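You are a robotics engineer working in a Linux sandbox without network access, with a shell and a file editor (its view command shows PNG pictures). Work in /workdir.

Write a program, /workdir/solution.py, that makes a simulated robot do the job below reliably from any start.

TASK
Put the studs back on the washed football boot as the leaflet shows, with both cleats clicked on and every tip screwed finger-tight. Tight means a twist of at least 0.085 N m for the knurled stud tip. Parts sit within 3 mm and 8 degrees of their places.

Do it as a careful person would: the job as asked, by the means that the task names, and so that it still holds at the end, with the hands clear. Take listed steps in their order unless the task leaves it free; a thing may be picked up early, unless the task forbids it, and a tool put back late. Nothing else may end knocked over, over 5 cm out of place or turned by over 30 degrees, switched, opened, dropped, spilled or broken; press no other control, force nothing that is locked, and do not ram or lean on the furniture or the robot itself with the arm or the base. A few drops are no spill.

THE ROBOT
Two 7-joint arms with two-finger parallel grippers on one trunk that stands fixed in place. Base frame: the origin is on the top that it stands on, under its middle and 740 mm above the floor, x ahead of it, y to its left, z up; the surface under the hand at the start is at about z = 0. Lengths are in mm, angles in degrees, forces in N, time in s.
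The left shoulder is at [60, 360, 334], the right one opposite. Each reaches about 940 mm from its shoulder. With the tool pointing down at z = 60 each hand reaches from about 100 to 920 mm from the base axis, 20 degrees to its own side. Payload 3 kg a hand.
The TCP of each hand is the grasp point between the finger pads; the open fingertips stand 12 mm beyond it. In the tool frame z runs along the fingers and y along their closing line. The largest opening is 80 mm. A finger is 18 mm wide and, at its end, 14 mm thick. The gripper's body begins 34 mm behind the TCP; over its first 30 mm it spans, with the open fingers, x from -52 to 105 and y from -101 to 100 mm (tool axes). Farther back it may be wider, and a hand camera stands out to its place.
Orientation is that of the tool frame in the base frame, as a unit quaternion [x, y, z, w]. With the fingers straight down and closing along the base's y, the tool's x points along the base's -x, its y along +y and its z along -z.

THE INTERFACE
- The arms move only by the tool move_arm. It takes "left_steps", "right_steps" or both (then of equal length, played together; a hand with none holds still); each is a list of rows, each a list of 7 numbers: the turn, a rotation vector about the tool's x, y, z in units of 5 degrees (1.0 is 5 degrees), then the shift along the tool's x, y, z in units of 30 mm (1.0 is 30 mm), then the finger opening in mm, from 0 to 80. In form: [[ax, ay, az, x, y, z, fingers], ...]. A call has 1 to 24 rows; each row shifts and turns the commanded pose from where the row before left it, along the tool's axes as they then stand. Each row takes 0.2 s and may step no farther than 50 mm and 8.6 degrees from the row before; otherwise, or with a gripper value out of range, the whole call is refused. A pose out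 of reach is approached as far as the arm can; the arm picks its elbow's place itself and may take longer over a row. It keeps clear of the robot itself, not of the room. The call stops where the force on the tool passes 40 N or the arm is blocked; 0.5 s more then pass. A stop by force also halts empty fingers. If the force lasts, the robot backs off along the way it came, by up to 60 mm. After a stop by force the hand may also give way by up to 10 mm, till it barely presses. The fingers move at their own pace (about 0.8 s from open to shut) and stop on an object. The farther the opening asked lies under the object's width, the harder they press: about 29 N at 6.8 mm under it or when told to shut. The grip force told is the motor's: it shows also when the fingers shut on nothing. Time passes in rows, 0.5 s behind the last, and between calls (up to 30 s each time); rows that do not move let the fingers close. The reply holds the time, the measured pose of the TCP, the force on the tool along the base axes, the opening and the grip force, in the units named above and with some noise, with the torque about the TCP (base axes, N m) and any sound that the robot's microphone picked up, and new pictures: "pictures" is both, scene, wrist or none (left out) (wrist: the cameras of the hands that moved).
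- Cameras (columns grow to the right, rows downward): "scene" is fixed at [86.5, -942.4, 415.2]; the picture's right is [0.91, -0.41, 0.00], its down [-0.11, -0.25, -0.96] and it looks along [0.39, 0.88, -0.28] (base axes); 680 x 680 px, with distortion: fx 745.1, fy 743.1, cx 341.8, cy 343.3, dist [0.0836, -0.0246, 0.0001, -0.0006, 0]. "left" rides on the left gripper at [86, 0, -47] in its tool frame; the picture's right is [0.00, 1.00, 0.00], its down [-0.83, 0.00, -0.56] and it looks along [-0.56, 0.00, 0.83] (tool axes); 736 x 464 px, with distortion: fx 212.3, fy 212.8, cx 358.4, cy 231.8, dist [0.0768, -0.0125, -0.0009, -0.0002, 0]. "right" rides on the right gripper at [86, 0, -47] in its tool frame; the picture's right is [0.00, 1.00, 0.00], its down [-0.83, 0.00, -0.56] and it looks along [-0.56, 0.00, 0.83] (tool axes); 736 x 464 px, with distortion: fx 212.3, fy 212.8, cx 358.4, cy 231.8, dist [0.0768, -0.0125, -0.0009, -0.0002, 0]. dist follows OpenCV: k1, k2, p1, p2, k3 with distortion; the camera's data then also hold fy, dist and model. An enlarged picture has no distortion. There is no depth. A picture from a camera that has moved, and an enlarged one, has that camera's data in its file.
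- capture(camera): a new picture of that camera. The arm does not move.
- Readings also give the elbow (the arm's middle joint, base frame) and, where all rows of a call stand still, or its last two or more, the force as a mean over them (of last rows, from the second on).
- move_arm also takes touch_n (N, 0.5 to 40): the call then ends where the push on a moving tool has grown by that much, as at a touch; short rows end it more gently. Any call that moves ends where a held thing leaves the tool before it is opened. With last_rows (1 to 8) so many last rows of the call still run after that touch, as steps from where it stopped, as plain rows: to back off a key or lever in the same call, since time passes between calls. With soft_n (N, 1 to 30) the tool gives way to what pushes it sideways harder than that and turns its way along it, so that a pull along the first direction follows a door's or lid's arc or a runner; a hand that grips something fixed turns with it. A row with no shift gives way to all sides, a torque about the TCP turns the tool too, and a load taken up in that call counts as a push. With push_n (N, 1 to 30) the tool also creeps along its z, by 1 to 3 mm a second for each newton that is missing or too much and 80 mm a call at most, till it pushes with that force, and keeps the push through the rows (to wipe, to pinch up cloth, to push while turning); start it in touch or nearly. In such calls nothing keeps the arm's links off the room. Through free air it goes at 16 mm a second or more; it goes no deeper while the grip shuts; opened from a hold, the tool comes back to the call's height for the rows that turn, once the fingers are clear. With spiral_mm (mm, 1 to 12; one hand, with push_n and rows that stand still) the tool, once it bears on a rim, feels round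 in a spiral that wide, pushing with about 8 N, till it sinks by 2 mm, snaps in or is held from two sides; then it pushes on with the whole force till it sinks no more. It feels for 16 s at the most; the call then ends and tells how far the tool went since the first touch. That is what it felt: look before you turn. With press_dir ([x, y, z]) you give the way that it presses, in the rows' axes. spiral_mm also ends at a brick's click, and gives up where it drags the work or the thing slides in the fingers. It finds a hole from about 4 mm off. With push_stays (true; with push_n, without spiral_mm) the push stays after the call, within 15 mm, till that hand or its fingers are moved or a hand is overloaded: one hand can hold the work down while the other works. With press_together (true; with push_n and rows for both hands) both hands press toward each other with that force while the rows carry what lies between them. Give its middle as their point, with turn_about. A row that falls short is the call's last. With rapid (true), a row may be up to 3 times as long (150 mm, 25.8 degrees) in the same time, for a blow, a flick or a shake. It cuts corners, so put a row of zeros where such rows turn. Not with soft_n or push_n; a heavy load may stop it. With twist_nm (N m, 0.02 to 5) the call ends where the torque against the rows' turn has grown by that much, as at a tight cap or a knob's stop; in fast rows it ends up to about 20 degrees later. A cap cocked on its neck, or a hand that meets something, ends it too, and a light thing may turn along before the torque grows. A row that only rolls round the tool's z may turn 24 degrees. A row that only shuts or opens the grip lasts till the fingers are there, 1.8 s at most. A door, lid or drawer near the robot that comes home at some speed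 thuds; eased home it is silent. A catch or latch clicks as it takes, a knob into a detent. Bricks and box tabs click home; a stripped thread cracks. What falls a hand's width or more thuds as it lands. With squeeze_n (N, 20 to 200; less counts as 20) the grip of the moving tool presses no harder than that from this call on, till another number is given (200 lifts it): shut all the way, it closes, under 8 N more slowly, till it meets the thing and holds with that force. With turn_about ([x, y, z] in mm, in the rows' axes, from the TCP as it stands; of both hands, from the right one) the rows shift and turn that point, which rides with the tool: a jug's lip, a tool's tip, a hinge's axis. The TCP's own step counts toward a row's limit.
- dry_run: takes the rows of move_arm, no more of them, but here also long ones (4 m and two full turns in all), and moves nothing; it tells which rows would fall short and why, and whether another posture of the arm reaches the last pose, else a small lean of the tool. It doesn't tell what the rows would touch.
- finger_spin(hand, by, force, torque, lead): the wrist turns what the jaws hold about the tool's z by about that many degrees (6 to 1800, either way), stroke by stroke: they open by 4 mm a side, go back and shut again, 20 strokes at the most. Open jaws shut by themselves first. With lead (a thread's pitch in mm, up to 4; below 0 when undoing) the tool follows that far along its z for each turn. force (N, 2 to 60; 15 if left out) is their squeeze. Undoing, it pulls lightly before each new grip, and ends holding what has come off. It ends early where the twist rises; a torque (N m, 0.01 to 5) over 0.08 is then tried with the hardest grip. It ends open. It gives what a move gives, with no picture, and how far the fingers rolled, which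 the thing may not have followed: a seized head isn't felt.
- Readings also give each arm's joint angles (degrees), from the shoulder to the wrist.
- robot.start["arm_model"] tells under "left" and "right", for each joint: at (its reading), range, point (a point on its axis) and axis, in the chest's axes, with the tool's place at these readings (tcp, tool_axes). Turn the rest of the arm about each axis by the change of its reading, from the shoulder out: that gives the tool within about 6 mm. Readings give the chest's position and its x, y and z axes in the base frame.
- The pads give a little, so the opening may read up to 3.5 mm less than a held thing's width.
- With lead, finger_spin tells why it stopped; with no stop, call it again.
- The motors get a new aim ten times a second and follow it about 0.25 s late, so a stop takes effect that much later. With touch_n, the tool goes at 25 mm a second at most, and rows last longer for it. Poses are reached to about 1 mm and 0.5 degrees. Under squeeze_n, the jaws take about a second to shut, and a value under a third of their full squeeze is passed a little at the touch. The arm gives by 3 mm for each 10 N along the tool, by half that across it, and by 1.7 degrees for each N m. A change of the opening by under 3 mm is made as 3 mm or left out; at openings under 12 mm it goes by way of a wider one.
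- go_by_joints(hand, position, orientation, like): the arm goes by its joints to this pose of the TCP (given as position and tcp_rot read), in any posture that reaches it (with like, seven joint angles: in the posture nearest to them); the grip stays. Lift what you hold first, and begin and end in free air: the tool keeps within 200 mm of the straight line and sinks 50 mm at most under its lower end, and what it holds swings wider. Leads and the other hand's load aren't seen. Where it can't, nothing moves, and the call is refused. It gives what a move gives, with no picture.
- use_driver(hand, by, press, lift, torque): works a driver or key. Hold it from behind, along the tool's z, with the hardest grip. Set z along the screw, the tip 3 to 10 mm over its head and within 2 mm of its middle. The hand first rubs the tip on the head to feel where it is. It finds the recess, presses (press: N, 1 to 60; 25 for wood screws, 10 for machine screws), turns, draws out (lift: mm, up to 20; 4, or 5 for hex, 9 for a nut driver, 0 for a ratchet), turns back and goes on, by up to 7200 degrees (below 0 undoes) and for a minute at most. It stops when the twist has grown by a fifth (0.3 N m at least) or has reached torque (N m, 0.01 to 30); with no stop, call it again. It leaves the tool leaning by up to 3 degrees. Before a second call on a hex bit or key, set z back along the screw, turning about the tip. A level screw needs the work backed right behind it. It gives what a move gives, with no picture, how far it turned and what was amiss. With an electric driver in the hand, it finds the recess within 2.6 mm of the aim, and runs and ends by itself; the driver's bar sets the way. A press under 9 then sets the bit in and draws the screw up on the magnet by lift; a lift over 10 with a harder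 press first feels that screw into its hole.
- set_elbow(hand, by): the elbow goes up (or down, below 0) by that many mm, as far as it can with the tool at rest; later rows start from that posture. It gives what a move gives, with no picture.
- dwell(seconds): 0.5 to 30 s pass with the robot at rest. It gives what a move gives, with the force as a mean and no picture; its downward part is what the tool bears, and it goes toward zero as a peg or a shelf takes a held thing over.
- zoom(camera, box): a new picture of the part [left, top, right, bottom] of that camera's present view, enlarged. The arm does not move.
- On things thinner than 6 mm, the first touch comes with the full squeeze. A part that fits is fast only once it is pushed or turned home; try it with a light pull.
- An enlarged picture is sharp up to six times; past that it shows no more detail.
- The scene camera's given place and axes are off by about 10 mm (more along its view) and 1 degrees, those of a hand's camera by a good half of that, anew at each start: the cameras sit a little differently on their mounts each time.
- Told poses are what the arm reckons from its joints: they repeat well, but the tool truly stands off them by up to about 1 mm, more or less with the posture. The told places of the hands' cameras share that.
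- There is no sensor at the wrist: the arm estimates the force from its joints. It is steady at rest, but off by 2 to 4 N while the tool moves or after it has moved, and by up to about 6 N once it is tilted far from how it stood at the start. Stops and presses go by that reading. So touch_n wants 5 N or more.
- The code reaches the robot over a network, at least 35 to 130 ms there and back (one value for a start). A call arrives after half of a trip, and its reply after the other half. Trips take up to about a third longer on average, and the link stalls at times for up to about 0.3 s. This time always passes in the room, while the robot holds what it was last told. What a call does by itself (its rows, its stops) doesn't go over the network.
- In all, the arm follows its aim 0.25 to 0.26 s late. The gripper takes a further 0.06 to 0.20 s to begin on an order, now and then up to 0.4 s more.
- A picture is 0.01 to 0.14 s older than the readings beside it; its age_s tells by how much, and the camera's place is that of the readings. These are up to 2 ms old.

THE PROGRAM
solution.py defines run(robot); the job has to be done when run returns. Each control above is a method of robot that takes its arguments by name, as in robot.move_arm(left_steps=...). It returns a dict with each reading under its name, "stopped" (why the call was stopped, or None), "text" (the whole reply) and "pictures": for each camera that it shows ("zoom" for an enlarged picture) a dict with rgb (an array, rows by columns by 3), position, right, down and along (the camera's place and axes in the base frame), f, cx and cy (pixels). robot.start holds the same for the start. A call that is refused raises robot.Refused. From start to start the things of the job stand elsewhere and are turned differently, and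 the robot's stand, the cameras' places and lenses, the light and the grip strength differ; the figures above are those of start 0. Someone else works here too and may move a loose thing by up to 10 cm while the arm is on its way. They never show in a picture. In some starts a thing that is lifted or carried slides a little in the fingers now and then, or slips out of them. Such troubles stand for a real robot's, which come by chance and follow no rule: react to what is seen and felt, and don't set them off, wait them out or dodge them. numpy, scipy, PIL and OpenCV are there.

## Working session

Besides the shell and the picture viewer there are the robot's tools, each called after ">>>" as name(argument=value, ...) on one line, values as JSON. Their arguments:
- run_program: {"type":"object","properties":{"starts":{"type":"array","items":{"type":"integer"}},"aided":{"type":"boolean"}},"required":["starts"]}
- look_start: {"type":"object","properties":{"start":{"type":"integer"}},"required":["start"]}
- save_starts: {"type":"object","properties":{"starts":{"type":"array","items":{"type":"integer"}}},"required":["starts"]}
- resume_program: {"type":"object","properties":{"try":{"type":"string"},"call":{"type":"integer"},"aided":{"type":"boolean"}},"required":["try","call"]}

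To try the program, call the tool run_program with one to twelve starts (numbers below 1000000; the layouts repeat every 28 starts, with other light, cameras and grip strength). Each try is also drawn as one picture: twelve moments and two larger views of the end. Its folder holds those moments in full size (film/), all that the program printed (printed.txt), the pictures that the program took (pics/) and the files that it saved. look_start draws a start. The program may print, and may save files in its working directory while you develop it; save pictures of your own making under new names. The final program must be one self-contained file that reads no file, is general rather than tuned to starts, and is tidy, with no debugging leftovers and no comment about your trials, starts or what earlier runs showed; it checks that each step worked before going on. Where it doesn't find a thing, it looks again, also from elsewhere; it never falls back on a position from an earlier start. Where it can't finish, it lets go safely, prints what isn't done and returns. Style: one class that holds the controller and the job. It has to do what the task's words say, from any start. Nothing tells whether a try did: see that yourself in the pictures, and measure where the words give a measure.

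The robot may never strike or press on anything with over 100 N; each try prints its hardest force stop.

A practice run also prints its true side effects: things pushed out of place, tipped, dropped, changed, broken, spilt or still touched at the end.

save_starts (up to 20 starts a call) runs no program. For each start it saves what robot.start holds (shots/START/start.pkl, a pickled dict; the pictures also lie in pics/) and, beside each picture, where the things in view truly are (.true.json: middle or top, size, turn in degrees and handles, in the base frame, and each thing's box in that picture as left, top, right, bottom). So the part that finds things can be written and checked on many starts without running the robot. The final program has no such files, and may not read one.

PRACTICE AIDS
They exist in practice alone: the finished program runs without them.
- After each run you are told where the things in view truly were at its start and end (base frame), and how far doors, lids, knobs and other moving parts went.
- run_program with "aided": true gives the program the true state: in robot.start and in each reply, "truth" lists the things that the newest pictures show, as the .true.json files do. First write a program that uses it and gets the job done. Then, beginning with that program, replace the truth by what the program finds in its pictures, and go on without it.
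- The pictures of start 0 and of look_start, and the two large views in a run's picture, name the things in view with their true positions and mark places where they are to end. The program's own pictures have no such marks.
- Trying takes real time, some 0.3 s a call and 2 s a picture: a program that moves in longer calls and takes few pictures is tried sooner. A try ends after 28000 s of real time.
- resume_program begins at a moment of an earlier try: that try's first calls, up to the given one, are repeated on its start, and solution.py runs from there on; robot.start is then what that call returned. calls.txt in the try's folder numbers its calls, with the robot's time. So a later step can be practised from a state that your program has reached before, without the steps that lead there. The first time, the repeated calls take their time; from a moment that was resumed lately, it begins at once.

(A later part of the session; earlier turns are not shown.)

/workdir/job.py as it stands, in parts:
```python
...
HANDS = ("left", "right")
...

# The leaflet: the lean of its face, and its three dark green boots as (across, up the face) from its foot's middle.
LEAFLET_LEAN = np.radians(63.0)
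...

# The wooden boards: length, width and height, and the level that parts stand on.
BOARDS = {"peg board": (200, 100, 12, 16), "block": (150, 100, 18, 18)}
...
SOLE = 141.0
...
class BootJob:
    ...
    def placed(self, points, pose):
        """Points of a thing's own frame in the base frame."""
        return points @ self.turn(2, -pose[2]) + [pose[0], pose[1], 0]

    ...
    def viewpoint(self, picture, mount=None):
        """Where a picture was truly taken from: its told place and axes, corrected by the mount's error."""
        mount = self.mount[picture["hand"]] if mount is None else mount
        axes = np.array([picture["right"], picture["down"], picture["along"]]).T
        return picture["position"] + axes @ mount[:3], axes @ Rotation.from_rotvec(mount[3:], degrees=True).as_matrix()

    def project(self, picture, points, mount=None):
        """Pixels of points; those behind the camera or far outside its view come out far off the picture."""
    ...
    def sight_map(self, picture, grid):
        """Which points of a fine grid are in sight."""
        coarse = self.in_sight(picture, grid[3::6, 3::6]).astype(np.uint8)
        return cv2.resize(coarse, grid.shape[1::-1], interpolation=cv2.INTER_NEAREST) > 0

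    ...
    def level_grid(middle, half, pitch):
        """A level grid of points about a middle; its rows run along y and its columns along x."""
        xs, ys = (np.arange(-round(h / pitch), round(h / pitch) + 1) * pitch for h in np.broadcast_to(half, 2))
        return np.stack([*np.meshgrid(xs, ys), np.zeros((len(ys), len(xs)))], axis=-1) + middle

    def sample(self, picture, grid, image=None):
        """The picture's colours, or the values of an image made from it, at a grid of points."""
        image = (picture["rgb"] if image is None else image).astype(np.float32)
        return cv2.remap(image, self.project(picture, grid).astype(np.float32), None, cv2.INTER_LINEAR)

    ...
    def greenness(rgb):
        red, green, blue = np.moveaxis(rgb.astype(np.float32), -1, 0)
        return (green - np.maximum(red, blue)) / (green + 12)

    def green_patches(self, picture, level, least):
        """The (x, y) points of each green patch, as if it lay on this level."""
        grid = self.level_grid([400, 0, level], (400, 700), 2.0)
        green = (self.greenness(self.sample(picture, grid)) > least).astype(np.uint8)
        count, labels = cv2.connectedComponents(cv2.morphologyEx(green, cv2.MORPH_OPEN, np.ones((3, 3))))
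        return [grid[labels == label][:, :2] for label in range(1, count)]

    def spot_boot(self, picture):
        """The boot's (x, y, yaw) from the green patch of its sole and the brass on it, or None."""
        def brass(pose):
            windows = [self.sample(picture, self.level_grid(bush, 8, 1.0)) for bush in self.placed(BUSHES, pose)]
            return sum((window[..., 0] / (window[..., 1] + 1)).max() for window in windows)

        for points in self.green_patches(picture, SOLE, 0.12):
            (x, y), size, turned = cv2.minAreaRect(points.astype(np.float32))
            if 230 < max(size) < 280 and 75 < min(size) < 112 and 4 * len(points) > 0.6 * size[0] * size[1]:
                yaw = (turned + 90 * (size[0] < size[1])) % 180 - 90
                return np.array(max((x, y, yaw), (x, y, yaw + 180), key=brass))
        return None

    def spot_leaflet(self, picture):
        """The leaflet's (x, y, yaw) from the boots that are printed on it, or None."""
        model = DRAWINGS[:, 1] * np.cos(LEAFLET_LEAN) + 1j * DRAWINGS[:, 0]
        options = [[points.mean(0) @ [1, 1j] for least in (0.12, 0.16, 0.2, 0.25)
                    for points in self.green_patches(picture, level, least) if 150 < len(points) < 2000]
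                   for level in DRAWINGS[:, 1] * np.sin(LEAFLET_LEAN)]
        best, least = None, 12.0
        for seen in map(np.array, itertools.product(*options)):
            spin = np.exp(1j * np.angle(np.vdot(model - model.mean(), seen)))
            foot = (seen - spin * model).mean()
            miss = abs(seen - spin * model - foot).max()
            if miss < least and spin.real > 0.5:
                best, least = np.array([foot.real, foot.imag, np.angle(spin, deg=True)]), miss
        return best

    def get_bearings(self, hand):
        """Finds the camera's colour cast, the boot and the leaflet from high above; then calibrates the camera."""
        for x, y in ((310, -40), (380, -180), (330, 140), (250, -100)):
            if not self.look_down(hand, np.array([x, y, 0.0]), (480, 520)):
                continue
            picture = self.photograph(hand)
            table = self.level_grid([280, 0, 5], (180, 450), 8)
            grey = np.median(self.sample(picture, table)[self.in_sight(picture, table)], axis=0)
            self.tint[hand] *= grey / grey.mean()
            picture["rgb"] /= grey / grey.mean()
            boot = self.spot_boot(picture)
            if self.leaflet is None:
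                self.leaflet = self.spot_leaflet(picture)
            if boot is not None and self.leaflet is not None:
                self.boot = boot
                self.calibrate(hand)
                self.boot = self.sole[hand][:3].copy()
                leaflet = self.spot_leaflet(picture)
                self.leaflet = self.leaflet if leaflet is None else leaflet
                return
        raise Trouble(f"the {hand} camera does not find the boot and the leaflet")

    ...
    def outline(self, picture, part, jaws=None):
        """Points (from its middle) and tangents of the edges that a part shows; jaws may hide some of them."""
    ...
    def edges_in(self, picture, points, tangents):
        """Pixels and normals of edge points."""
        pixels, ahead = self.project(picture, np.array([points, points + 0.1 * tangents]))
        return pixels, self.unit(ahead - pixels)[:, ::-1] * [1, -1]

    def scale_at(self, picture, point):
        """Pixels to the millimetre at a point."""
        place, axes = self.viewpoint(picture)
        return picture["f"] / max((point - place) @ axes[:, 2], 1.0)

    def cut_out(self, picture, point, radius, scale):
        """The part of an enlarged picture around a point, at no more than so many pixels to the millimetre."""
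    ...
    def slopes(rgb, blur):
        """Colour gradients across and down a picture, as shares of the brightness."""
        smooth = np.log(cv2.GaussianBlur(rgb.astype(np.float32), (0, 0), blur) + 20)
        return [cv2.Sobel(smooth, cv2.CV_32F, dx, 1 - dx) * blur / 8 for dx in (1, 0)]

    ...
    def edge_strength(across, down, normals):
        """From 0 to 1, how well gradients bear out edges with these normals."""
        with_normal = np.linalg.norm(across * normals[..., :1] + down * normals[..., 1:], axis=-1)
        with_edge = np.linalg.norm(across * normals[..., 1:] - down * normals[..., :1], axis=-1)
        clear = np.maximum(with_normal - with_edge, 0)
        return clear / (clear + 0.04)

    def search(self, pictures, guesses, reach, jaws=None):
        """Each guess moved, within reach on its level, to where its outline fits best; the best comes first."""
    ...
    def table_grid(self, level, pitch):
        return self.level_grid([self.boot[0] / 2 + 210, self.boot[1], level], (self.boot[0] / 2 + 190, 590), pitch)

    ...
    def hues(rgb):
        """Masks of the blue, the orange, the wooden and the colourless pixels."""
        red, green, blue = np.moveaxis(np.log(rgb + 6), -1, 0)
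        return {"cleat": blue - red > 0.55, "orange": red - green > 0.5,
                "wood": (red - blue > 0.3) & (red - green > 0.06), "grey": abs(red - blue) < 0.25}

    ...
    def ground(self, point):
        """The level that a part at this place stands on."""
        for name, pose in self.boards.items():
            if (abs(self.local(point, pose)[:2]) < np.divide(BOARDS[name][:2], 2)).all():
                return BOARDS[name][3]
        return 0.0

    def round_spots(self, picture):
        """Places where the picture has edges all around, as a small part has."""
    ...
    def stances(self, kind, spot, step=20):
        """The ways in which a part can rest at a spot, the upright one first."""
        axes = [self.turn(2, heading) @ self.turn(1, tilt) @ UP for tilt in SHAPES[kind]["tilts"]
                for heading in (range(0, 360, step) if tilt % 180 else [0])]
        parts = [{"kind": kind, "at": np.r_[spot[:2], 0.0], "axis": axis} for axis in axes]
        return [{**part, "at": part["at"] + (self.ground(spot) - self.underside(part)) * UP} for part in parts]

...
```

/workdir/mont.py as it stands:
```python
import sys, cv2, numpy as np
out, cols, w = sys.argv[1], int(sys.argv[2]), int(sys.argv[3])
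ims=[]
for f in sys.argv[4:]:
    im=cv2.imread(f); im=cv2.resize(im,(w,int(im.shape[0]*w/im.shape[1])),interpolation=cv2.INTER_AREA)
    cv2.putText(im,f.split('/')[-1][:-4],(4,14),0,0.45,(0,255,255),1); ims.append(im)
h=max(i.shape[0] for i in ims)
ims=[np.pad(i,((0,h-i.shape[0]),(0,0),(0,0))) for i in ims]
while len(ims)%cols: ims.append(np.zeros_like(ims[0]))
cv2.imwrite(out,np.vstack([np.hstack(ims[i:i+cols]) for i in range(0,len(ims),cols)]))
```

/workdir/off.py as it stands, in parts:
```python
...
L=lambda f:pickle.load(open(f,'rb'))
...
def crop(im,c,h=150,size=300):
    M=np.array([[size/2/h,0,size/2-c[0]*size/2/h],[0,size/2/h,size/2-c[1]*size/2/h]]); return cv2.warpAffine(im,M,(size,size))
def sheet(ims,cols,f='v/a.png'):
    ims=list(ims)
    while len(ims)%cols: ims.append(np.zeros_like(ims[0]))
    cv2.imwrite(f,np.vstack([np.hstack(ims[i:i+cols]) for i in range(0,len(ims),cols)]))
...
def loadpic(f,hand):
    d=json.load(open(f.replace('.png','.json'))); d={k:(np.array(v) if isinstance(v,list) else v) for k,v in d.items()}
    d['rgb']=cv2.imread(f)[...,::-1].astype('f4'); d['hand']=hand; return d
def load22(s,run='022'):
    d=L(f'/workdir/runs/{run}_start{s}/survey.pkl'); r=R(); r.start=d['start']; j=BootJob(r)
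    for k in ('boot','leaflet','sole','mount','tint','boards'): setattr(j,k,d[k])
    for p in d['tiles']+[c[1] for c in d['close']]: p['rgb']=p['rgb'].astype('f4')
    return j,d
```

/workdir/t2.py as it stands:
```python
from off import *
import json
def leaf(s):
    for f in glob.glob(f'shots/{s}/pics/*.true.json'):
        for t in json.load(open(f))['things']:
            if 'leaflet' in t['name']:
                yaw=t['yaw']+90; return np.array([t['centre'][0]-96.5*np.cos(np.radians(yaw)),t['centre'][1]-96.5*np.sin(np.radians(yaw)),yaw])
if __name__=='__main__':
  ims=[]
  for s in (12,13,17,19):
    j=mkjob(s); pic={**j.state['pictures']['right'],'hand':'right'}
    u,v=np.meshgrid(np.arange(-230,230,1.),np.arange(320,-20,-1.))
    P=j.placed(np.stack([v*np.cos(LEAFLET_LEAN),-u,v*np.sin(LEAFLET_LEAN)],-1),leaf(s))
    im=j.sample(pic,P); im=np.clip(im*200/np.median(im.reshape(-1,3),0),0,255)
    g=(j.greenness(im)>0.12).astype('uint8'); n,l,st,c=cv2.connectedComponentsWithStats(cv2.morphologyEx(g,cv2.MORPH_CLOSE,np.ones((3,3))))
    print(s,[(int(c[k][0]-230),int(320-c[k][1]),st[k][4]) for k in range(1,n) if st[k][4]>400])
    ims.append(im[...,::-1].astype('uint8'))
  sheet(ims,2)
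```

View /workdir/v/a.png

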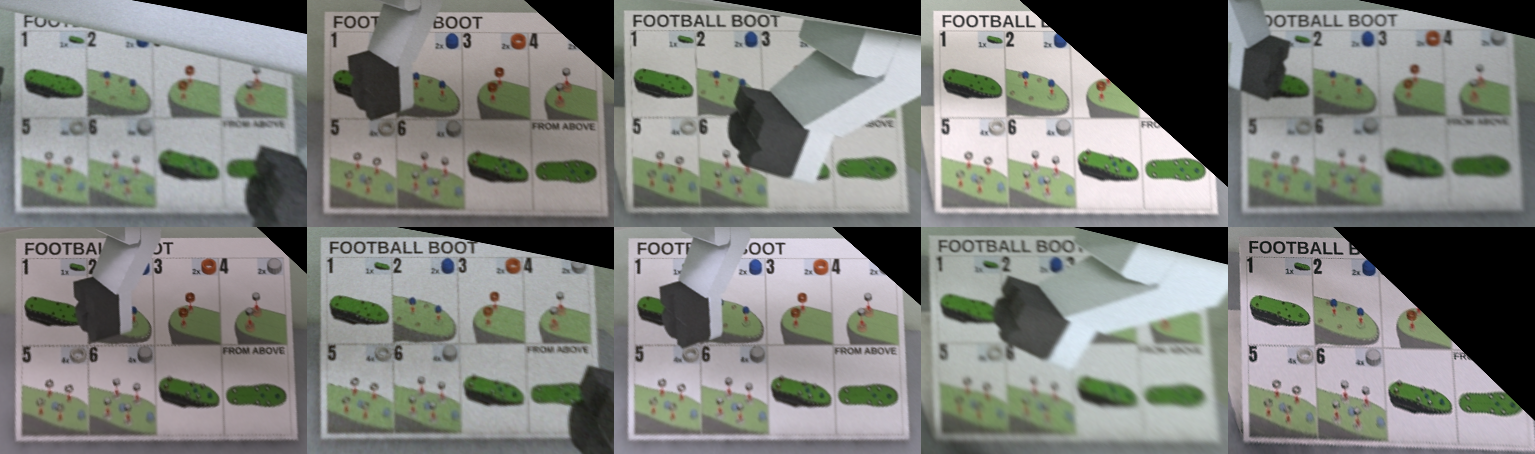

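```bash
cd /workdir && cat > t11.py <<'EOF'
from t2 import *
G=[]
u,v=np.meshgrid(np.arange(-230,230,1.),np.arange(-20,320,1.))
for s in (8,11,16,20,24):
    j,d=load22(s)
    for h in HANDS:
        f=[f for f in sorted(glob.glob(f'runs/022_start{s}/pics/*_{h}.png')) if '000' not in f][0]
        pic=loadpic(f,h); pic['rgb']/=j.tint[h]; pic.setdefault('f',pic.get('fx'))
        P=j.placed(np.stack([v*np.cos(LEAFLET_LEAN),u,v*np.sin(LEAFLET_LEAN)],-1),leaf(s))
        G.append(j.greenness(j.sample(pic,P)))
g=(np.percentile(G,65,axis=0)>0.1).astype('uint8'); g=cv2.morphologyEx(cv2.morphologyEx(g,cv2.MORPH_CLOSE,np.ones((3,3))),cv2.MORPH_OPEN,np.ones((5,5)))
n,l,st,c=cv2.connectedComponentsWithStats(g)
for k in range(1,n):
    m=l==k
    if m.sum()>500: print(np.round([u[m].mean(),v[m].mean(),2*u[m].std(),2*v[m].std()]),np.corrcoef(u[m],v[m])[0,1].round(2), np.median(np.percentile(G,65,axis=0)[m]).round(2))
print(np.round([leaf(s) for s in range(28)]).min(0),np.round([leaf(s) for s in range(28)]).max(0))
EOF
python t11.py
```

```text
[32. 39. 38. 27.] 0.35 0.13
[134.  51.  73.  30.] 0.16 0.14
[-151.   68.   47.   16.] 0.09 0.28
[-53.  74.  48.  20.] 0.65 0.27
[-173.  170.   24.   23.] 0.11 0.14
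[-67. 174.  37.  23.] 0.15 0.13
[ 58. 182.  48.  27.] 0.55 0.14
[152. 197.  46.  19.] 0.66 0.33Traceback (most recent call last):
  File "/workdir/t11.py", line 16, in <module>
    print(np.round([leaf(s) for s in range(28)]).min(0),np.round([leaf(s) for s in range(28)]).max(0))
          ~~~~~~~~^^^^^^^^^^^^^^^^^^^^^^^^^^^^^^
    return _wrapfunc(a, 'round', decimals=decimals, out=out)
    return _wrapit(obj, method, *args, **kwds)
    conv = _array_converter(obj)
ValueError: setting an array element with a sequence. The requested array has an inhomogeneous shape after 1 dimensions. The detected shape was (28,) + inhomogeneous part.
```

```bash
cd /workdir && python - <<'EOF'
s=open('job.py').read()
a=s.index('    def spot_leaflet('); b=s.index('    def get_bearings(')
s=s[:a]+'''    def spot_leaflet(self, picture):
        """The leaflet's (x, y, yaw) from the pattern of its green drawings, or None."""
        green = np.clip(self.greenness(picture["rgb"]), 0.03, 0.12)
        slant = np.array([[0, 1, 0], [np.cos(LEAFLET_LEAN), 0, np.sin(LEAFLET_LEAN)], [0, 0, 0]])
        pose, quality = np.array([490.0, -100, 0]), 0.0
        for pitch, ahead, aside, swing in ((8, 200, 480, 24), (3, 15, 24, 4)):
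            face = self.level_grid([0, 120, 0], (216, 120), pitch)[..., None, :2]
            pattern = (np.linalg.norm((face - DRAWINGS[:, :2]) / DRAWINGS[:, 2:], axis=-1).min(-1) < 1).astype(np.float32)
            strip = self.level_grid([0, 120, 0], (216 + aside, 120), pitch) @ slant
            found = []
            for shift in itertools.product(range(-ahead, ahead + 1, pitch), [0], np.arange(-swing, swing + 1, pitch / 3)):
                seen = self.sample(picture, self.placed(strip, pose + shift), green)
                match = cv2.matchTemplate(seen, pattern, cv2.TM_CCOEFF_NORMED)[0]
                foot = self.placed(np.array([0, pitch * match.argmax() - aside, 0]), pose + shift)
                found.append((match.max(), *foot[:2], pose[2] + shift[2]))
            quality, *pose = max(found)
            pose = np.array(pose)
        return pose if quality > 0.55 else None

'''+s[b:]
a=s.index('# The leaflet: the lean'); b=s.index('# The wooden boards')
s=s[:a]+'''# The leaflet: the lean of its face, and its green drawings as (across, up the face, half width, half height).
LEAFLET_LEAN = np.radians(63.0)
DRAWINGS = np.array([[152, 197, 46, 19], [58, 182, 48, 27], [-67, 174, 37, 23], [-173, 170, 24, 23],
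                     [134, 51, 68, 30], [32, 39, 38, 27], [-53, 74, 48, 20], [-151, 68, 47, 16]])

'''+s[b:]
a=s.index('    def green_patches('); b=s.index('    def spot_boot(')
s=s[:a]+s[b:]
s=s.replace('''        for points in self.green_patches(picture, SOLE, 0.12):
''','''        grid = self.level_grid([400, 0, SOLE], (400, 700), 2.0)
        green = (self.greenness(self.sample(picture, grid)) > 0.12).astype(np.uint8)
        count, labels = cv2.connectedComponents(cv2.morphologyEx(green, cv2.MORPH_OPEN, np.ones((3, 3))))
        for points in (grid[labels == label][:, :2] for label in range(1, count)):
''')
open('job.py','w').write(s)
EOF
sed -i 's/return pose if quality > 0.55 else None/self.q = quality; return pose if quality > 0.55 else None/' job.py
cat > t6.py <<'EOF'
from t2 import *
for s in (8,11,16,20,24):
    j,d=load22(s)
    for h in HANDS:
        f=[f for f in sorted(glob.glob(f'runs/022_start{s}/pics/*_{h}.png')) if '000' not in f][0]
        pic=loadpic(f,h); pic['rgb']/=j.tint[h]; pic.setdefault('f',pic.get('fx')); t0=time.time()
        r=j.spot_leaflet(pic); m=j.mount[h]; j.mount[h]=m*0; r0=j.spot_leaflet(pic); j.mount[h]=m
        print(s,h,None if r is None else (r-leaf(s)).round(1),None if r0 is None else (r0-leaf(s)).round(1),round(j.q,2),round(time.time()-t0,1))
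EOF
python t6.py; sed -i 's/self.q = quality; //' job.py
```

```text
8 left [ 0.4 -1.  -1. ] [-5.5 10.   0. ] 0.71 2.0
8 right [-0.9 -0.9 -1.7] [-7.6  7.  -1. ] 0.67 2.0
11 left [ 1.2  4.2 -0.3] [-2.5 -3.8 -0.3] 0.58 1.9
11 right [ 0.5  2.7 -1. ] [ 4.2  4.2 -0.3] 0.64 2.0
16 left [2.4 1.1 0.3] [  3.9 -14.8   1.3] 0.73 2.0
16 right [ 1.6 -2.2 -0.3] [-2.6  1.1  0.3] 0.64 2.0
20 left [2.5 0.7 0. ] [-0.5  3.7  0. ] 0.74 2.0
20 right [ 2.5  0.7 -1. ] [-2.5 11.7  0. ] 0.67 2.0
24 left [ 0.4  5.1 -0.7] [ 5.   8.1 -0.7] 0.64 1.9
24 right [-4.4  2.1 -1.7] [-10.5   3.1  -0.7] 0.6 1.9
```

```bash
cd /workdir && sed -i 's/return pose if quality > 0.55 else None/return pose if quality > 0.48 else None/' job.py && cat > t12.py <<'EOF'
from off import *
import sys
KIND=lambda n:'tip' if 'tip' in n else 'cleat' if 'cleat' in n else n.split()[0]
tl=lambda f:round(np.degrees(np.arccos(np.clip(f['axis'][2],-1,1))))
rows=[]
for s in (8,11,16,20,24):
    j,d=load22(s); T=[t for t in d['truth'] if t['size'][0]<30]; C=np.array([t['centre'] for t in T],float); t0=time.time()
    for ip,p in enumerate(d['tiles']):
        for spot in j.round_spots(p):
            dd=np.linalg.norm(C[:,:2]-spot[:2],axis=1); k=dd.argmin()
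            disc=j.level_grid(spot,9,.6); inside=np.linalg.norm(disc-spot,axis=-1)<9
            sh={n:m[inside].mean() for n,m in j.hues(j.sample(p,disc)).items()}
            kinds=[q for q in ('cleat','orange') if sh[q]>.2] or ['tip','white']*int(sh['grey']>.25)
            if not kinds: continue
            F=j.search([p],[g for q in kinds for g in j.stances(q,spot,30)],7); best={}
            for f in F: best.setdefault((f['kind'],tl(f)),f)
            rows.append(dict(s=s,ip=ip,spot=spot,d=dd[k],t=T[k],best=best,sh=sh,im=crop(np.clip(p['rgb'][...,::-1]*1.3,0,255).astype('uint8'),j.project(p,spot),16*j.scale_at(p,spot),76)))
    print(s,len(rows),time.time()-t0)
pickle.dump(rows,open('v/rows.pkl','wb'))
EOF
python t12.py
cat > t13.py <<'EOF'
from off import *
rows=L('v/rows.pkl')
def top(r): 
    b={k:f for k,f in r['best'].items() if k!=('white',90)}
    return max(b.items(),key=lambda kv:kv[1]['fit'])
ims=[]
for true in (1,0):
    R=[r for r in rows if (r['d']<9)==true and (not true or 'tip' in r['t']['name'])]; R.sort(key=lambda r:top(r)[1]['fit']*(1 if true else -1))
    print(len(R),np.percentile([top(r)[1]['fit'] for r in R],[0,10,50,90,100]))
    for r in R[:60 if true else 100]:
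        im=r['im'].copy(); k,f=top(r); cv2.putText(im,f"{k[0][0]}{k[1]} {f['fit']:.2f}",(1,10),0,.35,(0,255,255) if true else (0,0,255)); ims.append(im)
sheet(ims,20)
EOF
python t13.py
```

```text
8 1062 88.40983152389526
11 1325 27.22700262069702
16 1642 30.53917694091797
20 2497 69.58468127250671
24 2819 31.326111555099487
107 [0.34 0.47 0.55 0.68 0.73]
2602 [0.05 0.09 0.16 0.39 0.79]
numpy/_core/_methods.py:134: RuntimeWarning: overflow encountered in reduce
  ret = umr_sum(arr, axis, dtype, out, keepdims, where=where)
```

View /workdir/v/a.png

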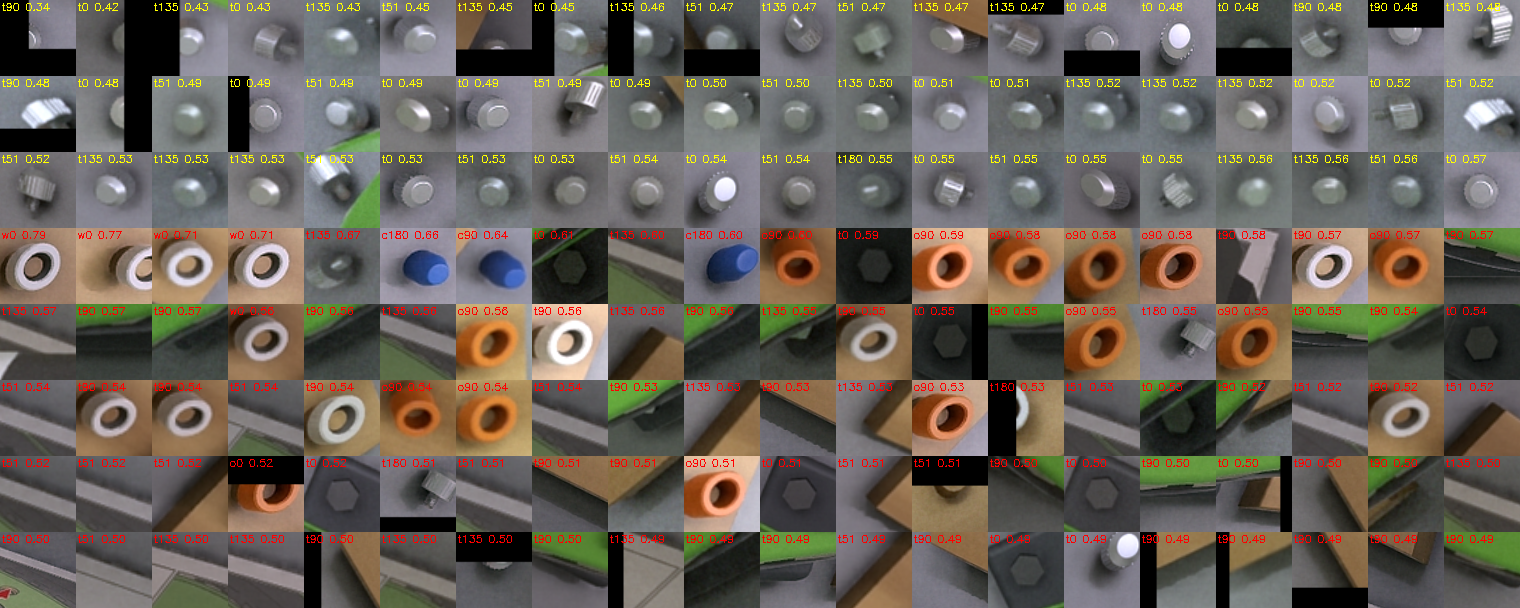

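```bash
cd /workdir && cat > t12.py <<'EOF'
from off import *
import sys, job
from multiprocessing import Pool
def spots(self, picture):
        pitch = 0.8
        grid = self.table_grid(12, pitch)
        shown = self.sight_map(picture, grid)
        if not shown.any():
            return []
        left, top, width, height = cv2.boundingRect(shown.astype(np.uint8))
        grid, shown = (whole[max(top - 15, 0):top + height + 15, max(left - 15, 0):left + width + 15] for whole in (grid, shown))
        across, down = self.slopes(self.sample(picture, grid), 1.5)
        sides = []
        for normal in np.exp(2j * np.pi * np.arange(12) / 12):
            spoke = np.zeros((27, 27), np.uint8)
            for step in np.arange(4.5, 10, 0.4) * normal / pitch:
                spoke[13 + round(step.imag), 13 + round(step.real)] = 1
            sides.append(cv2.dilate(self.edge_strength(across, down, np.array([normal.real, normal.imag])), spoke))
        roundness = cv2.GaussianBlur(np.sort(sides, axis=0)[1:7].mean(0), (0, 0), 2)
        m=shown & (roundness > 0.12) & (roundness == cv2.dilate(roundness, np.ones((21, 21))))
        return zip(grid[m],roundness[m])
def weakest(j,p,f):
    p=j.cut_out(p,f['at'],16,3.5); P,T=j.outline(p,f); px,N=j.edges_in(p,P+f['at'],T)
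    a,b=(cv2.remap(x,px[None].astype('f4'),None,cv2.INTER_LINEAR)[0] for x in j.slopes(p['rgb'],1.1))
    st=j.edge_strength(a,b,N); bins=(np.arctan2(N[:,1],N[:,0])*4/np.pi).astype(int)%4 if 0 else np.floor(np.arctan2(N[:,1],N[:,0])*4/np.pi).astype(int)%4
    return min(st[bins==k].mean() if (bins==k).any() else 0 for k in range(4))
def one(s):
    rows=[]
    j,d=load22(s); T=[t for t in d['truth'] if t['size'][0]<30]; C=np.array([t['centre'] for t in T],float); t0=time.time()
    for ip,p in enumerate(d['tiles']):
        eye=j.viewpoint(p)[0]
        for spot,rd in spots(j,p):
            g=j.ground(spot); spot=spot+(eye-spot)*(g+8-spot[2])/(eye[2]-spot[2])
            dd=np.linalg.norm(C[:,:2]-spot[:2],axis=1); k=dd.argmin()
            disc=j.level_grid(spot,9,.6); inside=np.linalg.norm(disc-spot,axis=-1)<9
            sh={n:m[inside].mean() for n,m in j.hues(j.sample(p,disc)).items()}
            kinds=[q for q in ('cleat','orange') if sh[q]>.2] or ['tip','white']*int(sh['grey']>.25)
            if not kinds: continue
            F=j.search([p],[g for q in kinds for g in j.stances(q,spot,45)],7)
            f=F[0]
            rows.append(dict(s=s,ip=ip,spot=spot,rd=rd,d=dd[k],t=T[k],f=f,weak=weakest(j,p,f),sh=sh,im=crop(np.clip(p['rgb'][...,::-1]*1.3,0,255).astype('uint8'),j.project(p,spot),16*j.scale_at(p,spot),76)))
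    print(s,len(rows),round(time.time()-t0)); return rows
with Pool(5) as P: rows=sum(P.map(one,(8,11,16,20,24)),[])
pickle.dump(rows,open('v/rows.pkl','wb'))
EOF
nproc; OMP_NUM_THREADS=1 python t12.py
cat > t13.py <<'EOF'
from off import *
rows=L('v/rows.pkl')
ims=[]
key=lambda r:min(r['rd']/.25,r['weak']/.3)
for true in (1,0):
    R=[r for r in rows if (r['d']<12)==true]; R.sort(key=lambda r:key(r)*(1 if true else -1))
    for n in ('rd','weak'): print(true,len(R),n,np.percentile([r[n] for r in R],[0,2,10,50,90,98,100]))
    for r in R[:40 if true else 80]:
        im=r['im'].copy(); cv2.putText(im,f"{r['f']['kind'][0]}{r['rd']:.2f} {r['weak']:.2f}",(1,10),0,.35,(0,255,255) if true else (0,0,255)); ims.append(im)
sheet(ims,20)
EOF
python t13.py
```

```text
2
16 283 60
24 315 63
20 610 78
8 723 84
1 271 rd [0.25 0.48 0.6  0.77 0.88 0.89 0.89]
1 271 weak [0.   0.18 0.33 0.6  0.82 0.86 0.87]
0 1916 rd [0.12 0.12 0.12 0.15 0.31 0.51 0.8 ]
0 1916 weak [0.   0.   0.   0.03 0.09 0.26 0.57]
numpy/_core/_methods.py:134: RuntimeWarning: overflow encountered in reduce
  ret = umr_sum(arr, axis, dtype, out, keepdims, where=where)
numpy/_core/_methods.py:134: RuntimeWarning: overflow encountered in reduce
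  ret = umr_sum(arr, axis, dtype, out, keepdims, where=where)
numpy/_core/_methods.py:134: RuntimeWarning: overflow encountered in reduce
  ret = umr_sum(arr, axis, dtype, out, keepdims, where=where)
numpy/_core/_methods.py:134: RuntimeWarning: overflow encountered in reduce
  ret = umr_sum(arr, axis, dtype, out, keepdims, where=where)
numpy/_core/_methods.py:134: RuntimeWarning: overflow encountered in reduce
  ret = umr_sum(arr, axis, dtype, out, keepdims, where=where)
```

View /workdir/v/a.png

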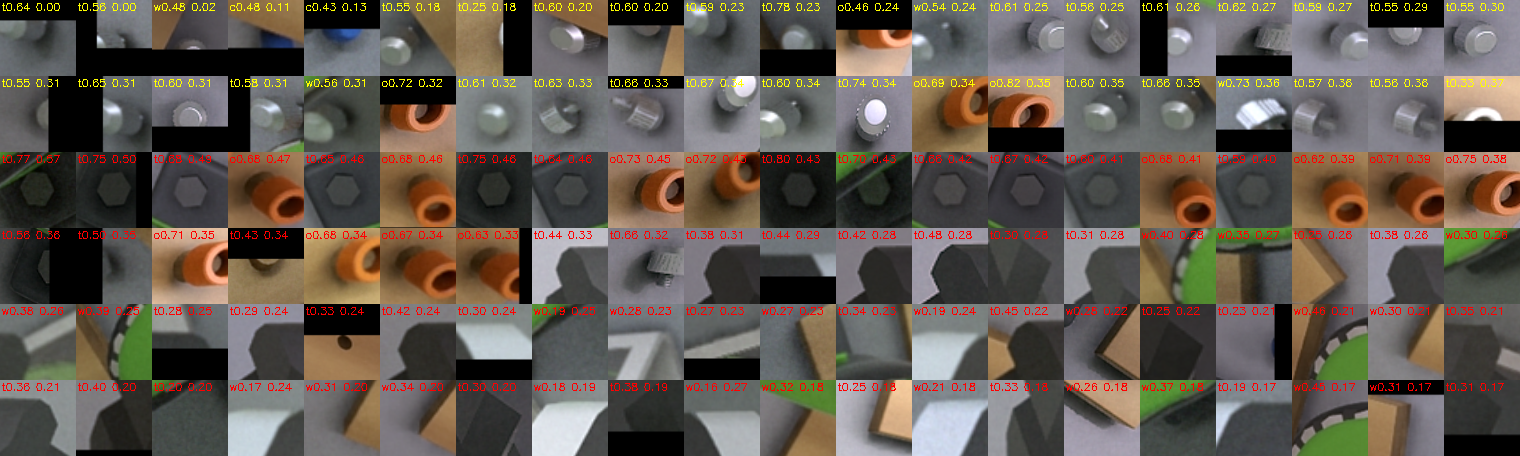

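```bash
cd /workdir
for r in 012 016 018; do echo "== $r"; awk '/^def run\(robot\)/{n++} n>=2' runs/${r}_start0/solution.py | cut -c1-220; cut -c1-260 runs/${r}_start0/printed.txt | tail -22; done
```

```text
== 012
def run(robot):
    j = setup0(robot)
    for h in HANDS: j.park(h)
    h = 'left'
    rel = pick(j, h, 'cleat', (423, 10, 7), 'cleat')
    p, A = over(j, h, j.on_sole(h, PEGS[1]), rel, SOLE + 7, -30); rings(j, h, [2, 3, 4, 5], 'r1')
    j.glide(h, p + 10 * UP, A); home_in(j, h, p + 10 * UP, A, 2)
    j.glide(h, p - 3 * UP, A, touch_n=6, step=2); print('touch', p, j.brief(h))
    j.save(j.zoom(h, p, 20), 'cleat_touch')
    for f in (10, 18, 26):
        j.call('move_arm', left_steps=[[0] * 7] * 6, push_n=f); print('push', j.brief(h))
    j.glide(h, j.pose(h)[0] + 7 * UP); print('back', j.brief(h))
    j.fingers(h, 24); print(j.brief(h)); j.glide(h, p + 45 * UP, A)
    j.save(j.zoom(h, p - 5 * UP, 20), 'cleat_done'); rings(j, h, [2, 3, 4, 5], 'r2')
    h = 'right'
    rel = pick(j, h, 'orange', (229, 246, 21), 'orange')
    p, A = over(j, h, j.on_sole(h, BUSHES[0]), rel, SOLE + 5, 60); rings(j, h, [0, 1], 'r3')
    j.glide(h, p + 13 * UP, A); home_in(j, h, p + 13 * UP, A, 2)
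    j.glide(h, p - 4 * UP, A, touch_n=6, step=2); print('touch', p, j.brief(h))
    j.fingers(h, 26); j.glide(h, p + 45 * UP, A)
    j.save(j.zoom(h, p - 5 * UP, 20), 'orange_done')
    h = 'left'
    rel = pick(j, h, 'tip', (442, -40, 8), 'tip')
    p, A = over(j, h, j.on_sole(h, BUSHES[0]), rel, 151 + 8, -60); rings(j, h, [0, 1], 'r4')
    j.glide(h, p + 3 * UP, A); home_in(j, h, p + 3 * UP, A, 2)
    j.glide(h, p - 8 * UP, A, touch_n=6, step=2); print('touch', p, j.brief(h))
    j.save(j.zoom(h, p - 12 * UP, 20), 'tip_touch')
    for k in range(3):
        j.call('finger_spin', hand=h, by=720, lead=0.8, force=15, torque=0.12); print('spin', j.brief(h), j.joints(h))
        j.save(j.zoom(h, p - 12 * UP, 20), 'tip_spin%d' % k)
    j.glide(h, p + 45 * UP)
    j.save(j.zoom(h, p - 15 * UP, 20), 'tip_done')
           ~~~~~~~~~~~~^^
Refused: it found no way there; nothing moved

The above exception was the direct cause of the following exception:

Traceback (most recent call last):
  File "solution.py", line 839, in run
    rel = pick(j, h, 'orange', (229, 246, 21), 'orange')
  File "solution.py", line 790, in pick
    j.park(j.other(h)); j.fingers(h, w); j.travel(h, plan['door'])
                                         ~~~~~~~~^^^^^^^^^^^^^^^^^
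  File "solution.py", line 376, in travel
    raise Trouble(f"the {hand} arm cannot go there ({refusal})") from refusal
<run_path>.Trouble: the right arm cannot go there (it found no way there; nothing moved)
== 016
def run(robot):
    j = setup0(robot); h='left'; j.opening[h]=0
    def tr():
        c = robot.capture(camera=h)
        print('    ', [(t['centre'], t['yaw'], t['tilt']) for t in c.get('truth', []) if 'tip' in str(t.get('name', t)) and t['centre'][2] > 100])
    tr()
    for k in range(7):
        t0=time.time()
        r=j.call('finger_spin', hand=h, by=360, lead=0.8, force=15, torque=0.12)
        print('spin', j.brief(h), j.joints(h), {k:v for k,v in r.items() if not k.startswith(('left','right','chest','text','truth'))}, round(time.time()-t0))
        tr()
        if r['fingers rolled']<350: break
    print([l for l in r['text'].split('\n') if not l.startswith('right')])
     [([269.0, 41.0, 159.0], -146.0, 0)]
spin t=126.4 p=[270.2, 39.7, 169.5] F=[-0.3, 0.2, 1.7] M=[0.12, -0.08, 0.02] w=22.0 g=0.0 ['fingers rolled: 360.0', 'strokes: 3'] [  89.4  -12.8  -35.3  158.9  -13.9   31.9 -173.5] {'stopped': None, 'clock': 126.4, 'fingers rolled': 360.0, 'strokes': 3, 'pictu
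     [([269.0, 40.0, 159.0], -144.0, 0)]
spin t=153.2 p=[269.6, 39.4, 168.9] F=[0.4, 1.2, -0.5] M=[-0.13, 0.05, 0.01] w=22.0 g=0.0 ['fingers rolled: 360.0', 'strokes: 3'] [  89.3  -12.6  -35.   158.9  -13.6   31.9 -173.6] {'stopped': None, 'clock': 153.2, 'fingers rolled': 360.0, 'strokes': 3, 'pictu
     [([269.0, 40.0, 158.0], -143.0, 0)]
spin t=179.7 p=[269.3, 41.5, 167.7] F=[0.5, 0.2, 0.6] M=[0.11, -0.08, -0.01] w=22.0 g=0.0 ['fingers rolled: 360.0', 'strokes: 3'] [  89.5  -12.9  -35.4  159.2  -14.7   31.7 -173. ] {'stopped': None, 'clock': 179.7, 'fingers rolled': 360.0, 'strokes': 3, 'pictu
     [([269.0, 41.0, 157.0], -142.0, 0)]
spin t=206.4 p=[269.3, 42.6, 167.1] F=[0.1, 0.0, -0.2] M=[0.04, 0.03, -0.01] w=21.6 g=0.1 ['fingers rolled: 360.0', 'strokes: 3'] [  89.2  -12.9  -35.3  159.4  -14.2   31.6 -173.6] {'stopped': None, 'clock': 206.4, 'fingers rolled': 360.0, 'strokes': 3, 'pictu
     [([270.0, 41.0, 156.0], -136.0, 0)]
spin t=266.0 p=[269.6, 39.5, 166.7] F=[-0.1, 1.5, -0.5] M=[-0.15, -0.12, -0.04] w=21.8 g=0.1 ['fingers rolled: 291.0', 'strokes: 8'] [  84.4  -11.4  -29.6  158.7  -10.9   31.8 -124.9] {'stopped': None, 'clock': 266.0, 'fingers rolled': 291.0, 'strokes': 8, 'pi
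     [([269.0, 40.0, 156.0], -136.0, 0)]
['clock: 266.0', 'left_position: [269.6, 39.5, 166.7]', 'left_tcp_rot: [0.997, -0.083, 0.0, -0.002]', 'left_ft_force: [-0.1, 1.5, -0.5]', 'left_mean force: [-0.02, 1.26, -0.36]', 'left_moment: [-0.15, -0.12, -0.04]', 'left_width: 21.8', 'left_grasp_force: 0.1'
== 018
def run(robot):
    j = setup0(robot); h='left'; j.opening[h]=22
    def tr():
        c = robot.capture(camera=h)
        return [(t['centre'][2], t['yaw']) for t in c.get('truth', []) if ('tip' in t['name'] or 'boot' in t['name'][-4:] or 'orange' in t['name']) and 90 < t['centre'][2]]
    def roll(deg, step, w, **kw):
        n = int(np.ceil(abs(deg)/step))
        return j.call('move_arm', left_steps=[[0,0,deg/n/5,0,0,(deg>0)*deg/n/360*0.8/30*(w==0),w]]*n, **kw)
    def mom(n=10, s=0.5):
        m=np.array([j.call('dwell', seconds=s)[h+'_moment'][2] for _ in range(n)]); return f'{m.mean():.3f}+-{m.std():.3f}'
    print(mom(8,0.5), mom(8,3), [k for k in j.state if k.startswith('left')])
    roll(-200,24,22); j.fingers(h,0); roll(200,24,0); j.fingers(h,22); roll(-200,24,22); j.fingers(h,0); print(tr(), mom())
    roll(125,24,0); print(tr(), mom())
    for k in range(22):
        roll(3,3,0); print(j.joints(h)[6], tr(), mom(), j.state[h+'_position'], j.state[h+'_mean force'], j.state.get('heard'))
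    j.fingers(h,21); print(j.brief(h), tr(), mom())
-107.6 [(150.0, -155.0), (157.0, -112.0), (97.0, -91.0)] -0.095+-0.007 [268.7, 41.5, 167.7] [0.69, -0.03, -0.47] None
-110.4 [(149.0, -155.0), (156.0, -115.0), (96.0, -91.0)] -0.053+-0.006 [268.6, 41.6, 167.7] [0.05, 0.95, -1.02] None
-113.5 [(149.0, -155.0), (156.0, -118.0), (96.0, -91.0)] -0.037+-0.009 [269.7, 41.2, 167.5] [0.67, 1.21, -0.08] None
-116.6 [(149.0, -156.0), (156.0, -121.0), (96.0, -91.0)] 0.016+-0.010 [269.7, 41.4, 167.5] [0.39, 0.61, 0.22] None
-119.0 [(149.0, -156.0), (156.0, -124.0), (96.0, -91.0)] -0.019+-0.012 [269.5, 41.6, 167.3] [0.72, 0.17, 0.46] None
-122.0 [(149.0, -156.0), (156.0, -127.0), (96.0, -91.0)] 0.117+-0.013 [269.5, 41.7, 167.3] [1.67, 0.25, 0.22] None
-124.7 [(149.0, -155.0), (156.0, -130.0), (96.0, -91.0)] 0.006+-0.012 [269.1, 41.4, 167.7] [0.79, 0.6, 0.23] None
-127.7 [(149.0, -155.0), (157.0, -133.0), (97.0, -91.0)] 0.004+-0.009 [269.2, 41.5, 167.8] [0.61, 1.08, -0.82] None
-130.6 [(149.0, -156.0), (156.0, -135.0), (96.0, -91.0)] 0.101+-0.019 [269.2, 41.5, 167.6] [0.83, 1.03, -0.7] None
-133.6 [(149.0, -156.0), (156.0, -136.0), (96.0, -91.0)] 0.136+-0.009 [269.5, 41.5, 167.4] [0.42, 0.53, 0.54] None
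-136.5 [(149.0, -156.0), (156.0, -137.0), (96.0, -91.0)] -0.008+-0.012 [269.8, 41.6, 167.4] [0.72, -0.37, -0.09] None
-139.4 [(149.0, -156.0), (156.0, -138.0), (96.0, -91.0)] 0.041+-0.010 [269.4, 40.9, 167.6] [1.81, 0.63, 0.52] None
-142.4 [(149.0, -157.0), (156.0, -139.0), (96.0, -91.0)] 0.034+-0.012 [269.6, 40.9, 167.6] [0.96, 0.55, 0.28] None
-144.8 [(149.0, -156.0), (156.0, -139.0), (96.0, -91.0)] 0.054+-0.011 [268.8, 41.5, 167.6] [0.02, -0.18, -0.37] None
-148.0 [(149.0, -157.0), (156.0, -139.0), (96.0, -91.0)] 0.043+-0.012 [269.0, 41.7, 167.7] [0.1, 0.7, -0.34] None
-150.8 [(150.0, -157.0), (157.0, -140.0), (97.0, -91.0)] -0.063+-0.010 [269.3, 41.7, 167.6] [0.22, 0.72, 0.72] None
-153.8 [(150.0, -157.0), (157.0, -140.0), (97.0, -91.0)] 0.003+-0.017 [269.4, 41.7, 168.0] [1.26, 0.6, 0.01] None
-156.7 [(149.0, -157.0), (156.0, -140.0), (96.0, -91.0)] 0.002+-0.012 [269.2, 41.0, 167.3] [1.44, 0.91, -0.13] None
-159.7 [(149.0, -157.0), (157.0, -140.0), (97.0, -91.0)] 0.004+-0.015 [269.3, 41.0, 167.4] [0.67, 1.1, -0.33] None
-162.7 [(149.0, -157.0), (156.0, -141.0), (96.0, -91.0)] 0.073+-0.008 [269.5, 41.0, 167.3] [0.32, 0.71, -0.01] None
-165.2 [(149.0, -157.0), (156.0, -141.0), (96.0, -91.0)] 0.045+-0.009 [268.8, 41.5, 167.3] [0.36, 1.18, 0.01] None
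t=510.6 p=[268.9, 41.7, 168.6] F=[-0.3, 1.2, -0.1] M=[-0.1, -0.08, -0.09] w=21.6 g=0.1  [(149.0, -157.0), (156.0, -141.0), (96.0, -91.0)] -0.088+-0.010
```

```bash
cd /workdir && for r in 012 014 015; do echo "== $r";  grep -E "touch|push|back|shut|held|ring|err" runs/${r}_start0/printed.txt | cut -c1-330 | head -24; done; ls runs/014_start0 runs/015_start0; tail -5 runs/015_start0/calls.txt | cut -c1-400
```

```text
== 012
shut t=16.4 p=[423.2, 10.2, 13.5] F=[-0.3, 0.5, 0.5] M=[-0.02, -0.09, 0.06] w=12.8 g=28.8 
held [-0.12  0.    6.48] [-1.24 -0.14  7.24] 0.55
  ring 2 [0.62 0.34 0.  ] 0.9
  ring 3 [0.83 0.3  0.  ] 0.86
  ring 4 [0.43 0.11 0.  ] 0.85
  ring 5 [0.46 0.12 0.  ] 0.87
   err [ 0.02  0.24 -0.22] 0.34
   err [0.32 0.04 0.18] 0.13
touch [ 286.52 -139.06  154.48] t=29.0 p=[287.3, -139.7, 157.6] F=[0.2, 0.3, 0.4] M=[-0.07, -0.06, 0.06] w=12.8 g=29.2 ['stopped in row 6 (left hand): the force on the tool changed by as much as was asked']
push t=30.9 p=[287.3, -140.2, 157.4] F=[0.2, 0.5, 10.1] M=[0.03, -0.04, 0.01] w=12.8 g=29.2 
push t=32.7 p=[287.1, -140.1, 156.4] F=[-0.6, 6.1, 18.0] M=[0.11, -0.05, -0.01] w=12.8 g=28.9 ['heard: snap']
push t=34.5 p=[287.2, -140.2, 156.4] F=[-2.4, 10.0, 27.2] M=[0.17, -0.05, -0.01] w=12.8 g=29.3 
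back t=35.3 p=[287.3, -140.5, 156.3] F=[-0.1, 1.3, 11.1] M=[0.04, -0.06, -0.04] w=13.0 g=28.6 
  ring 2 [ 0.39 -0.94  0.  ] 0.89
  ring 3 [ 0.53 -0.91  0.  ] 0.89
  ring 4 [ 0.3 -1.1  0. ] 0.83
  ring 5 [ 0.2  -1.01  0.  ] 0.87
Traceback (most recent call last):
Traceback (most recent call last):
== 014
shut t=61.5 p=[228.8, 244.8, 30.0] F=[0.7, -0.5, 0.5] M=[0.04, 0.02, 0.0] w=17.2 g=29.2 
held [-0.76  0.    8.93] [-1.14  0.24  9.09] 0.64
  ring 0 [0.   0.53 0.  ] 0.89
  ring 1 [0.03 0.46 0.  ] 0.78
   err [ 0.84  0.4  -0.17] 0.23
   err [-0.56 -0.2  -0.07] 0.23
touch [267.54  39.   154.93] t=76.6 p=[267.5, 39.1, 158.1] F=[0.3, 0.6, 1.0] M=[-0.02, 0.08, 0.08] w=17.2 g=28.9 ['stopped in row 7 (right hand): the force on the tool changed by as much as was asked']
shut t=94.4 p=[441.6, -39.9, 19.2] F=[0.0, 0.4, -0.1] M=[-0.07, -0.11, 0.01] w=12.8 g=29.6 
held [ 0.53  0.   11.17] [ 0.59 -0.69 11.49] 0.49
  ring 0 [ 4.14 -5.55  0.  ] 0.32
  ring 1 [-0.75 -0.56  0.  ] 0.86
   err [-0.06 -0.23  0.57] 0.19
   err [ 0.24 -0.33 -0.53] 0.48
touch [269.74  40.47 170.17] t=106.6 p=[269.8, 40.9, 169.9] F=[0.6, 1.3, -1.0] M=[-0.03, -0.07, 0.09] w=12.8 g=28.8 ['stopped in row 3 (left hand): the force on the tool changed by as much as was asked']
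== 015
Traceback (most recent call last):
  File "<string>", line 8, in setup0
runs/014_start0:
calls.txt
film
film.png
orange_done.pkl
orange_done.png
orange_held.pkl
orange_held.png
orange_look.pkl
orange_look.png
pics
printed.txt
r3.pkl
r3.png
r4.pkl
r4.png
solution.py
tip_done.pkl
tip_done.png
tip_held.pkl
tip_held.png
tip_look.pkl
tip_look.png
tip_spin0.pkl
tip_spin0.png
tip_spin1.pkl
tip_spin1.png
tip_spin2.pkl
tip_spin2.png
tip_touch.pkl
tip_touch.png

runs/015_start0:
calls.txt
film
film.png
pics
printed.txt
solution.py
74 103.4 s move_arm
75 104.2 s move_arm
76 105.0 s move_arm
77 106.3 s move_arm
78 106.3 s zoom
```

```bash
cd /workdir && python mont.py v/a.png 3 500 runs/014_start0/r4.png runs/014_start0/tip_held.png runs/014_start0/tip_touch.png runs/014_start0/orange_held.png runs/012_start0/cleat_held.png runs/012_start0/cleat_done.png runs/012_start0/r1.png runs/014_start0/tip_done.png runs/014_start0/orange_done.png
```

```text
(no output)
```

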